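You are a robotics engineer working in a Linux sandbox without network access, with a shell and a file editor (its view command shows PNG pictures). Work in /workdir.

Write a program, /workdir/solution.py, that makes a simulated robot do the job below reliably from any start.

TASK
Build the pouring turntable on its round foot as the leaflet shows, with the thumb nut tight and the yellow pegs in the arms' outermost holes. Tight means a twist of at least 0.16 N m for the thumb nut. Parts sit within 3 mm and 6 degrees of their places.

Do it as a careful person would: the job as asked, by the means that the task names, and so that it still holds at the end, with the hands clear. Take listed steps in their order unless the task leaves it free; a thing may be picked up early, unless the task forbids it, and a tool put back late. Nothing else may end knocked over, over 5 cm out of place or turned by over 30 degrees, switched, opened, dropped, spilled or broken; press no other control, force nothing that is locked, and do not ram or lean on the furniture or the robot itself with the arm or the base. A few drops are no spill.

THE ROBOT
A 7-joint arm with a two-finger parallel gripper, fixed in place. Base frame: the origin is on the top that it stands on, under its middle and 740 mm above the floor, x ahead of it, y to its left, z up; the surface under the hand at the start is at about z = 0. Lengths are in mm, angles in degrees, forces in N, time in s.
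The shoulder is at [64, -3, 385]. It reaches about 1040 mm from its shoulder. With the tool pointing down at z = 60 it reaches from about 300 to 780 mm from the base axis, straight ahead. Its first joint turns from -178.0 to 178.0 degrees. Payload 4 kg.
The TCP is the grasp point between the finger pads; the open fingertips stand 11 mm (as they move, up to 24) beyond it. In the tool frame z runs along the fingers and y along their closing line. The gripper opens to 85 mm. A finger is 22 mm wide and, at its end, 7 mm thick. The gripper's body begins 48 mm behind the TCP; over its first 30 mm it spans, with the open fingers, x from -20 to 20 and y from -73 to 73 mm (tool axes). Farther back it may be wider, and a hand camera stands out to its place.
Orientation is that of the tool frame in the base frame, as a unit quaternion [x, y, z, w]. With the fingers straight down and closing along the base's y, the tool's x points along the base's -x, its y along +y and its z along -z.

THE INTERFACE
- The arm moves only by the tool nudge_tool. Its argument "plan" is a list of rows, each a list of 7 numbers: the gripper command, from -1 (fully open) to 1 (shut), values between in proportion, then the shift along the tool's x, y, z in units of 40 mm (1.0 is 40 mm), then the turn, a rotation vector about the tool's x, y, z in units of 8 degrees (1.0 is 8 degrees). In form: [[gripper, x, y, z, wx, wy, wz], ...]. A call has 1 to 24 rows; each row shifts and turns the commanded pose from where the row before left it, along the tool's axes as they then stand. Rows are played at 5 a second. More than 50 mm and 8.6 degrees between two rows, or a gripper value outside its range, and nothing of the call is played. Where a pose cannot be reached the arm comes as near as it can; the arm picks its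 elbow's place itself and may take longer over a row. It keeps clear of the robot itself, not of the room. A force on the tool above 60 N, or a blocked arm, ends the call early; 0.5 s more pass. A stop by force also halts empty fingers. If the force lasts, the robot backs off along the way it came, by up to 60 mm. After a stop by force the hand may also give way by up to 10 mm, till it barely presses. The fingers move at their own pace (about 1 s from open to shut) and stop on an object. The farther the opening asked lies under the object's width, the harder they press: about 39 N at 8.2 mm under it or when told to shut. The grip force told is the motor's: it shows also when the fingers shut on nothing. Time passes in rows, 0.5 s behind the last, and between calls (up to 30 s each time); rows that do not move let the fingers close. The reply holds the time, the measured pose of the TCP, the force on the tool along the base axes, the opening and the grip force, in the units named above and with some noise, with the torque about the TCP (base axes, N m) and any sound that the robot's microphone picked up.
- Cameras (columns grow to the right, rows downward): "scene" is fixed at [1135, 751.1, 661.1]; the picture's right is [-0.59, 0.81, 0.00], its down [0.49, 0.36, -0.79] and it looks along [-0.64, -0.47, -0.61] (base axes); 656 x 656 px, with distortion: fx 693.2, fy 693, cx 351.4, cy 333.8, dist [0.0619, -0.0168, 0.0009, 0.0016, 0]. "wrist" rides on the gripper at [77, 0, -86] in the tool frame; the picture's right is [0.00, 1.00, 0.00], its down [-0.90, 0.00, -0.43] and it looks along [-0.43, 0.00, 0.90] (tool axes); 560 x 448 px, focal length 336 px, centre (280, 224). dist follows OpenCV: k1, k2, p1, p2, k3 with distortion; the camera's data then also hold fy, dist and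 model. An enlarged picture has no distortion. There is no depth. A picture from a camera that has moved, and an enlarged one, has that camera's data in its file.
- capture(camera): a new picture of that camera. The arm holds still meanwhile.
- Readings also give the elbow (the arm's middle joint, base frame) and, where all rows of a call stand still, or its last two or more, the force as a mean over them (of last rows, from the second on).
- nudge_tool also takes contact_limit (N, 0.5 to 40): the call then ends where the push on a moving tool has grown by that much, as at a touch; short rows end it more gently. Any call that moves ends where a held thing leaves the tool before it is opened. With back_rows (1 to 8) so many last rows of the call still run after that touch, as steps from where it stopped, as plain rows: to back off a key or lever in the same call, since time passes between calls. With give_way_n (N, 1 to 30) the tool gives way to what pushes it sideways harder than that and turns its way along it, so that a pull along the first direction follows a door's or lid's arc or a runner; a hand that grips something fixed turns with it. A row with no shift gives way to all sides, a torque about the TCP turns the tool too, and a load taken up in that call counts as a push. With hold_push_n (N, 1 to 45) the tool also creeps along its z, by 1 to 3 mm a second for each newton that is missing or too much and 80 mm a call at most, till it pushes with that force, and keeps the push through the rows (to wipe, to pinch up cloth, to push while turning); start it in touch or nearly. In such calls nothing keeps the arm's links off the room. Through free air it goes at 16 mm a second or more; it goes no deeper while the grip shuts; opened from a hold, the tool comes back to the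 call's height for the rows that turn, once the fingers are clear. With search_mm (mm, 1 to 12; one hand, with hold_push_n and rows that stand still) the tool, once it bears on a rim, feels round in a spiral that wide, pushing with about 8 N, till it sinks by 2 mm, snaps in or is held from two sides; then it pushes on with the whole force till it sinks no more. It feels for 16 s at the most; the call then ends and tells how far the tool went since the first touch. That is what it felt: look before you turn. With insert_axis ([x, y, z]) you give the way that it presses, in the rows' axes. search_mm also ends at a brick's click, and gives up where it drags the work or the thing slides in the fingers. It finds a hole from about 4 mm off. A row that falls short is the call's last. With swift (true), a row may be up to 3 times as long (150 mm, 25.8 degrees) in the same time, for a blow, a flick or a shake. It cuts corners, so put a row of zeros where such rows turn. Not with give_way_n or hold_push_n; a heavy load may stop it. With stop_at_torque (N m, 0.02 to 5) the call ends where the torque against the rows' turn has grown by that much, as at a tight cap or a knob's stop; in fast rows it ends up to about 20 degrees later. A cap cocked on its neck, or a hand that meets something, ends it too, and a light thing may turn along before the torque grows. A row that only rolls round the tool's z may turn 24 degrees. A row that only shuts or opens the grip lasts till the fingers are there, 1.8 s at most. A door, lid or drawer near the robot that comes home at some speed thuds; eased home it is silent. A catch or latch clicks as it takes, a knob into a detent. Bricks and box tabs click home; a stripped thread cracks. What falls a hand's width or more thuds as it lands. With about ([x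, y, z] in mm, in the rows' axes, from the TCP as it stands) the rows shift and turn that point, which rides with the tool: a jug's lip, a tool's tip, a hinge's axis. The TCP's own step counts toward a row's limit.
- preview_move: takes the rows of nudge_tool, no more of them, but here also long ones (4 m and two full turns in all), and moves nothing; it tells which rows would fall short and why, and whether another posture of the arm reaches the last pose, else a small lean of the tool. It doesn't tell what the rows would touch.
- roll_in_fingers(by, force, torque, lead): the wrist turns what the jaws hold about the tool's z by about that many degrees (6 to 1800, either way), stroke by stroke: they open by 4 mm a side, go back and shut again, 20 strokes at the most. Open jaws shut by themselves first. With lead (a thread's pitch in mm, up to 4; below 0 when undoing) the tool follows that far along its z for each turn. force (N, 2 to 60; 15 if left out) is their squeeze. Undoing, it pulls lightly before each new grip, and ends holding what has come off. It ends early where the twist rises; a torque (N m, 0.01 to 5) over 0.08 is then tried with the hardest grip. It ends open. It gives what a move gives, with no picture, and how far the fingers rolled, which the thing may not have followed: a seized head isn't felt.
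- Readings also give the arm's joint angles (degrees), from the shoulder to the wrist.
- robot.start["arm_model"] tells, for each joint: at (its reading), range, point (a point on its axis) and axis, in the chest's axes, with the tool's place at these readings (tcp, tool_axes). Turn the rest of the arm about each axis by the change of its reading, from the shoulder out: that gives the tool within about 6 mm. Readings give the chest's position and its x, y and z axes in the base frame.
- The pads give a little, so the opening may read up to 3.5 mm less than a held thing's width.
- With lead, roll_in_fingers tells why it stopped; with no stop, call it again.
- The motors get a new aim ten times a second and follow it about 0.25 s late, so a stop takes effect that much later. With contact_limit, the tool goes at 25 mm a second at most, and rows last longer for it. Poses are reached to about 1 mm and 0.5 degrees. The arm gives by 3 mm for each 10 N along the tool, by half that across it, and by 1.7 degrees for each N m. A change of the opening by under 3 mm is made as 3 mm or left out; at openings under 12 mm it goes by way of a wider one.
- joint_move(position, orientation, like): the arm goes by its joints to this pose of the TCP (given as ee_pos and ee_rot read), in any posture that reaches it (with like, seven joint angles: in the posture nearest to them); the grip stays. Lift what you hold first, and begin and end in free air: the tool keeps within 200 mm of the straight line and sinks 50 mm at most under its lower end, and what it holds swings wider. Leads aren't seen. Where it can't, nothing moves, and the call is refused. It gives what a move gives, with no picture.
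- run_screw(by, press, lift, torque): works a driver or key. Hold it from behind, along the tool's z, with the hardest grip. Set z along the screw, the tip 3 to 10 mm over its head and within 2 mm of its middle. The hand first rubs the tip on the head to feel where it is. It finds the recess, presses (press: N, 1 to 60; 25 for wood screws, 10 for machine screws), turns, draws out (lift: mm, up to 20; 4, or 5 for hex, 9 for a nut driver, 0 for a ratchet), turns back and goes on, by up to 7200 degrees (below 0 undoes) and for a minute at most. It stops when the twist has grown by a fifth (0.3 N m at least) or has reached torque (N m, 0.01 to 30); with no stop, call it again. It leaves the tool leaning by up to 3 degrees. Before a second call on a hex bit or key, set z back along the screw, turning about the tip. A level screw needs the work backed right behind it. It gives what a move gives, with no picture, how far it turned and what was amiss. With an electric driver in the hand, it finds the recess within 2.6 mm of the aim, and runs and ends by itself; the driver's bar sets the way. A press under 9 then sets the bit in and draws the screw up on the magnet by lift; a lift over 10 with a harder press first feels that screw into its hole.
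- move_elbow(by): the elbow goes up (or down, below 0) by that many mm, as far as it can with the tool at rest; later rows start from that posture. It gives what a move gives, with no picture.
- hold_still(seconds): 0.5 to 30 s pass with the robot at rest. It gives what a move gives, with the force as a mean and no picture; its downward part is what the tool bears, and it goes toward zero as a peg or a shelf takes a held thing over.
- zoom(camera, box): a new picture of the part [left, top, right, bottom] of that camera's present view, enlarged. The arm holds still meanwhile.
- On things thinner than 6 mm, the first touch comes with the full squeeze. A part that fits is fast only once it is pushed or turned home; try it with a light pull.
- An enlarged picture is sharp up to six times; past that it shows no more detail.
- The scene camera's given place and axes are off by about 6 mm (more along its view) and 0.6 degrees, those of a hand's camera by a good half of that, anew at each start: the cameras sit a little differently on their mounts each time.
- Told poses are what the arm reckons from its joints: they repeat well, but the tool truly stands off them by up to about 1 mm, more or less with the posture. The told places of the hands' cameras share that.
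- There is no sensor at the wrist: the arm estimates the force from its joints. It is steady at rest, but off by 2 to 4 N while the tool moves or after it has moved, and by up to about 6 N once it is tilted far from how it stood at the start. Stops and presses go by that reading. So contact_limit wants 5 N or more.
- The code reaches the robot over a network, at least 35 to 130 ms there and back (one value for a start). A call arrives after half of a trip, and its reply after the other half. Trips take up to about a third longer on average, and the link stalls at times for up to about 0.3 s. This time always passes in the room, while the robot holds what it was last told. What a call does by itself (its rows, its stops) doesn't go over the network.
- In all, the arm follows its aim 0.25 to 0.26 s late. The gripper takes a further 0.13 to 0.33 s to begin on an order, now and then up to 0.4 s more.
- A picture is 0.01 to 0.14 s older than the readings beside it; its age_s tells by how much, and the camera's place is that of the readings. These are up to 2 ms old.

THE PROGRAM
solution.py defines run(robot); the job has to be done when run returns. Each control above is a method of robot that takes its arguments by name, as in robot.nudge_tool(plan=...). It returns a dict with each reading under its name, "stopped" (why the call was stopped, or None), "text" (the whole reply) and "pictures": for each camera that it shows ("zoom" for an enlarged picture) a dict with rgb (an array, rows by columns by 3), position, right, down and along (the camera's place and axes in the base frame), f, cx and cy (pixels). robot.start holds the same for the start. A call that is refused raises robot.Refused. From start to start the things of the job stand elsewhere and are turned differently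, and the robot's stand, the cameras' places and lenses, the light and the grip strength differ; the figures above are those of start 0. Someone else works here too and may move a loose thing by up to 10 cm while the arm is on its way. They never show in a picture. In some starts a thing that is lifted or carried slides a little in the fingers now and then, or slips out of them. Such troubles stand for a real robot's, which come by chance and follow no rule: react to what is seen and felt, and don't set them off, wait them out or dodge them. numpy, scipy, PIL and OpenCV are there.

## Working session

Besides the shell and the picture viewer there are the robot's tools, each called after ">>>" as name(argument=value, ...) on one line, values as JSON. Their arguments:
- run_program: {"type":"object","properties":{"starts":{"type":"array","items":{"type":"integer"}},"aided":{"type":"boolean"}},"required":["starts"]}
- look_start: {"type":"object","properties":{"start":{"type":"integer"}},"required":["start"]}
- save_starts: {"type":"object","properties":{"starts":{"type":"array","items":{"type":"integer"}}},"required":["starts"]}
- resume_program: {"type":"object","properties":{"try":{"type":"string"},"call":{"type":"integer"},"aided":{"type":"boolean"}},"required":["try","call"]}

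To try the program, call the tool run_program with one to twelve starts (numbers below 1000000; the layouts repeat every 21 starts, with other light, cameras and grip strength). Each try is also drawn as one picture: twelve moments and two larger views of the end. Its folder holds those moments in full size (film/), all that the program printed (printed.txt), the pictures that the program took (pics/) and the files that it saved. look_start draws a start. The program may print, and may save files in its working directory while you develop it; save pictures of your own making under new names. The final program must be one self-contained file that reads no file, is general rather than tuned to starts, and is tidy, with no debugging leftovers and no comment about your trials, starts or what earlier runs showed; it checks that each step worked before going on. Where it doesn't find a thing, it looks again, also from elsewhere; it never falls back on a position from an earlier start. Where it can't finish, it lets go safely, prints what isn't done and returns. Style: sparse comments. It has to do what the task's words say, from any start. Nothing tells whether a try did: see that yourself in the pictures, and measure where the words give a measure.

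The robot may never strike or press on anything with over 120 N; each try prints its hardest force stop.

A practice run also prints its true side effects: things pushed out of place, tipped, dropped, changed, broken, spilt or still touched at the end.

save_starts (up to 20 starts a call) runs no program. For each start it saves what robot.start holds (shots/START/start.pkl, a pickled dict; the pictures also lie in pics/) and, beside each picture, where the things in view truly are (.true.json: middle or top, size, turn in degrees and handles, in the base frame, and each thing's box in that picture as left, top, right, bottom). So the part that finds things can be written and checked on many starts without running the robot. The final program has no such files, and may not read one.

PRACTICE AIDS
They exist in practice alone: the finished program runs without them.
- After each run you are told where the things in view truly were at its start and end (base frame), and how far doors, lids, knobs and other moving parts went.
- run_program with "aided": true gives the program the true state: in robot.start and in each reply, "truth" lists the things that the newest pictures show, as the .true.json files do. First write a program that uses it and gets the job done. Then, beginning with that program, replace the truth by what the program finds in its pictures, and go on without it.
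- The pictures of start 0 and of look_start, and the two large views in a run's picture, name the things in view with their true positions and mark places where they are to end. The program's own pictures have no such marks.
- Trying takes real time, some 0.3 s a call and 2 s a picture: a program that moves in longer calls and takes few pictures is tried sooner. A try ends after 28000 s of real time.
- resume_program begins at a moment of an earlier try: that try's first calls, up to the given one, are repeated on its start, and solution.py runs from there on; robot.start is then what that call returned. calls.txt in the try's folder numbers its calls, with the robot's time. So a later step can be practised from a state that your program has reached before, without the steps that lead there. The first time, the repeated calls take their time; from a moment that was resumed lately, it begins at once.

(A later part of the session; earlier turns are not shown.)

```bash
cd /workdir && md5sum solution.py dev/final_1.py && python3 -m py_compile solution.py && wc -l solution.py && grep -n "open(\|pickle\|truth\|imwrite\|np.load\|np.save" solution.py; ls -d runs/037*; for d in runs/037_start*; do echo "== $d"; cat $d/printed.txt | head -20; done
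```

```text
1e1cba97a161dfaaf5084aa4fd96aeb5  solution.py
1e1cba97a161dfaaf5084aa4fd96aeb5  dev/final_1.py
1808 solution.py
runs/037_start20
runs/037_start43
runs/037_start44
runs/037_start45
runs/037_start46
runs/037_start47
runs/037_start48
runs/037_start49
runs/037_start50
runs/037_start51
runs/037_start57
runs/037_start62
== runs/037_start20
The turntable is built.
== runs/037_start43
The turntable is built.
== runs/037_start44
hub: the hub did not go down
hub: the hub lay badly in the fingers
The turntable is built.
== runs/037_start45
peg: the hand did not get there (stopped in row 4: the held thing left the tool; the commanded pose is now the measured one)
The turntable is built.
== runs/037_start46
short arm: the hand did not get there (stopped in row 4: the held thing left the tool; the commanded pose is now the measured one)
The turntable is built.
== runs/037_start47
The turntable is built.
== runs/037_start48
The turntable is built.
== runs/037_start49
The turntable is built.
== runs/037_start50
The turntable is built.
== runs/037_start51
brass spacer: the spindle is not where it was
The turntable is built.
== runs/037_start57
peg: the hand did not get there (stopped in row 4: the held thing left the tool; the commanded pose is now the measured one)
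The turntable is built.
== runs/037_start62
brass spacer: the brass spacer is not where it was seen
The turntable is built.
```

```bash
cd /workdir && ls runs/037_start51 runs/037_start44; ls runs | tail -20
```

```text
runs/037_start44:
calls.txt
film
film.png
pics
printed.txt
solution.py

runs/037_start51:
calls.txt
film
film.png
pics
printed.txt
solution.py
034_start36
034_start37
034_start38
034_start39
034_start40
034_start42
035_start36
036_start36
037_start20
037_start43
037_start44
037_start45
037_start46
037_start47
037_start48
037_start49
037_start50
037_start51
037_start57
037_start62
```

View /workdir/runs/037_start51/film.png

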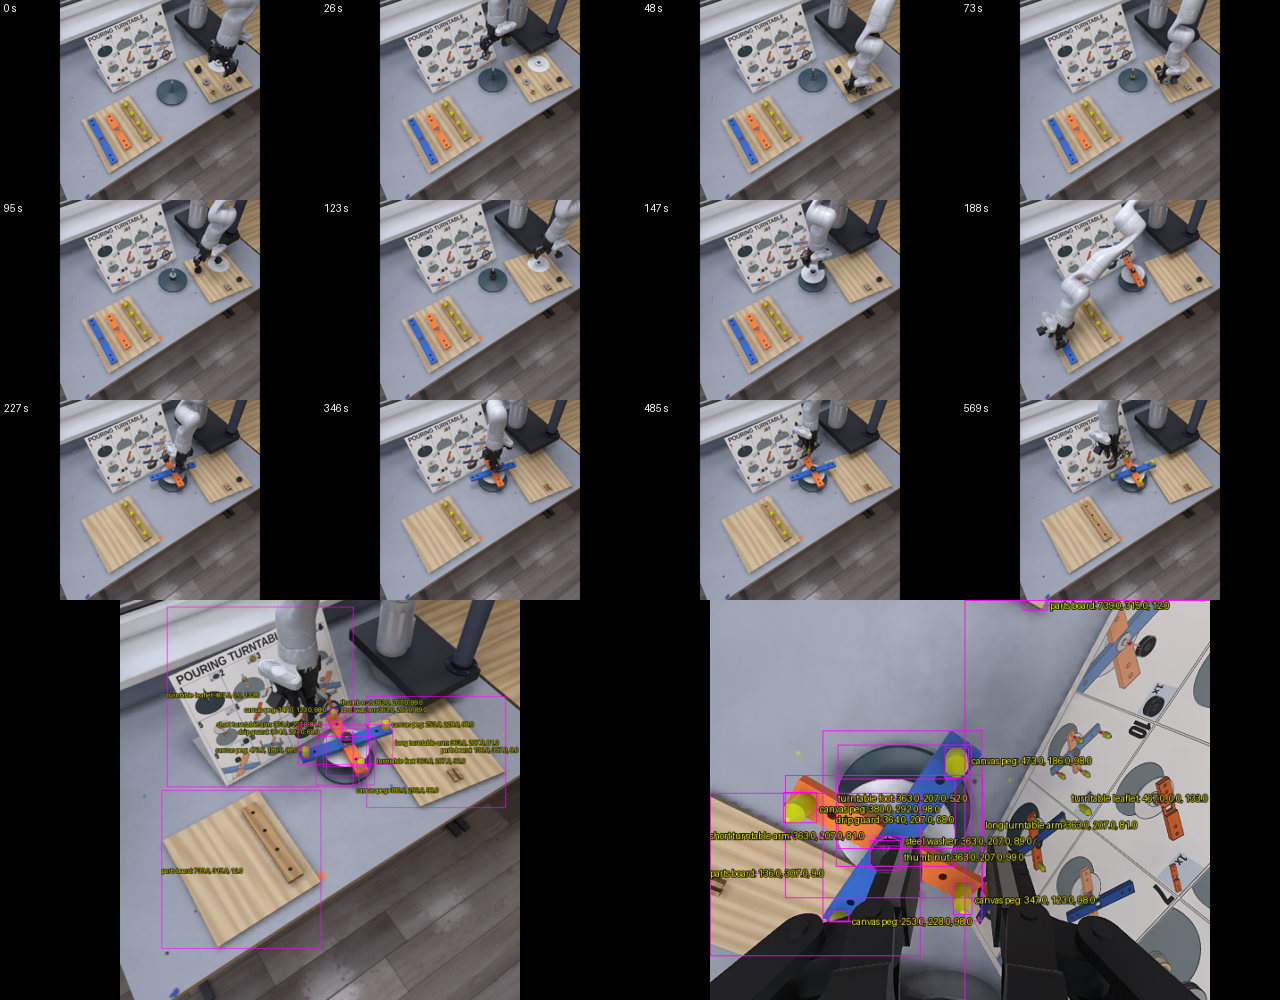

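View /workdir/runs/037_start44/film.png

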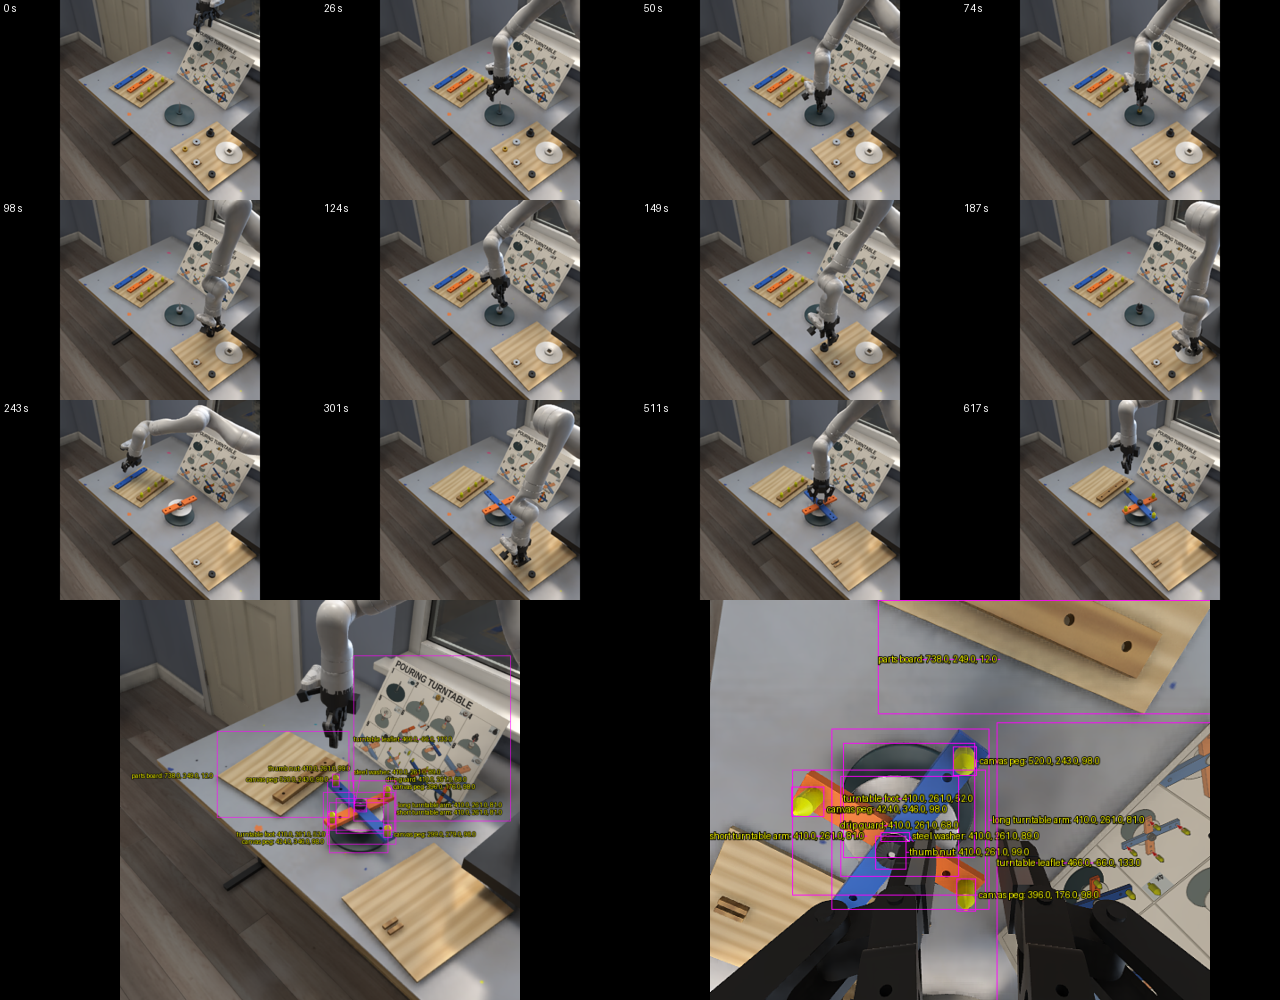

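```bash
cd /workdir && md5sum runs/037_start*/solution.py | awk '{print $1}' | sort | uniq -c; grep -n "#" solution.py | head -60
```

```text
     12 1e1cba97a161dfaaf5084aa4fd96aeb5
22:STEEP = 18.0                # a grip that leans more is no good for fitting a part
26:# ---------------------------------------------------------------- geometry
116:# ---------------------------------------------------------------- outlines
117:# An outline maps the camera's place, in the part's frame, to points and tangents.
217:# Colour tests take log(R/G), log(B/G) and the brightness against the picture's.
254:    radius: float           # of the piece that a close picture has to show
256:    face: Callable          # points that bear the colour
257:    outlines: tuple         # level ones, for finding
258:    edges: tuple = ()       # for measuring, if they differ
259:    symmetry: float = 0     # 0 if round
260:    width: float = 0        # between the fingers
261:    grip: float = 0         # fingertips below the top
262:    solid: Solid = None     # for a part that does not stand upright
263:    waist: float = 0        # how far below its top such a part is pinched
264:    rests: tuple = (0,)     # tilts at which it rests on a flat top
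353:# ---------------------------------------------------------------- pictures
614:# ---------------------------------------------------------------- the hand
638:HIGH = 260.0                # the tool can turn freely at this height
639:FOLDED = 255.0              # the wrist comes no nearer to the shoulder
640:# The gripper's body, the wrist and the camera, in the tool frame.
710:        forearm = pointing(0, self.slope(T), out)[:, 2] @ T[:3, :3]     # in the tool's axes
824:# ---------------------------------------------------------------- the job
828:DISCS = (SPACER, BEARING, WASHER)       # these are alike from both sides
829:KEYED = (GUARD, SHORT, LONG)            # these fit the hub's square shank
830:# Heights of the parts' tops when in place, and how far above that a part may be let go.
834:PEG_HOLES = ((0, 87.0), (0, -87.0), (112.3, 0), (-112.3, 0))    # in the long arm's frame
835:PIN = 11.0                  # length of a peg's pin
836:FLANGE = 24.5               # the fingers go no farther down the hub's shank
837:BOARD = 9.0                 # height of the boards
838:STANDS = {PEG: 12.0, WASHER: 17.0}      # heights of the pegs' rack and the washer's rails
839:DECKS = {FOOT: (14.0, 80.0), GUARD: (63.6, 62.0), SHORT: (87.0, 126.0)}     # height and radius
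840:PLATE = (120.0, 216.0)      # corner of the robot's plate, which overhangs the table
841:TABLE_EDGE = 540.0          # y of the table's front edge
842:PALM = 42.0                 # room between the fingers, behind the TCP
844:ARM_HOLD = 32.0             # the arms are held this far from their middles
911:        self.views = []         # the last survey
914:        self.emptied = []       # places emptied since then
915:        self.standing = []      # tall parts that wait on the boards
916:        self.origins = {}       # where each part was first picked up
919:        self.axis = None        # the spindle's top
920:        self.leaflet = None     # its lower edge
921:        self.held = None        # the held part's pose in the tool frame
922:        self.width = 0.0        # between the fingers
923:        self.put_by = None      # where the part in work was set down
924:        self.failed = []        # grasps that did not work on it
925:        self.slides = 0         # how often it was drawn aside
926:        self.lowerings = 0      # how often it was tried at its seat in this grip
927:        self.upturned = False   # the arm in work lies upside down
930:    # ---- getting about
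994:    # ---- finding things
1212:    # ---- picking up
1489:    # ---- setting down
1536:    # ---- putting in place
1729:    # ---- the order of work
```

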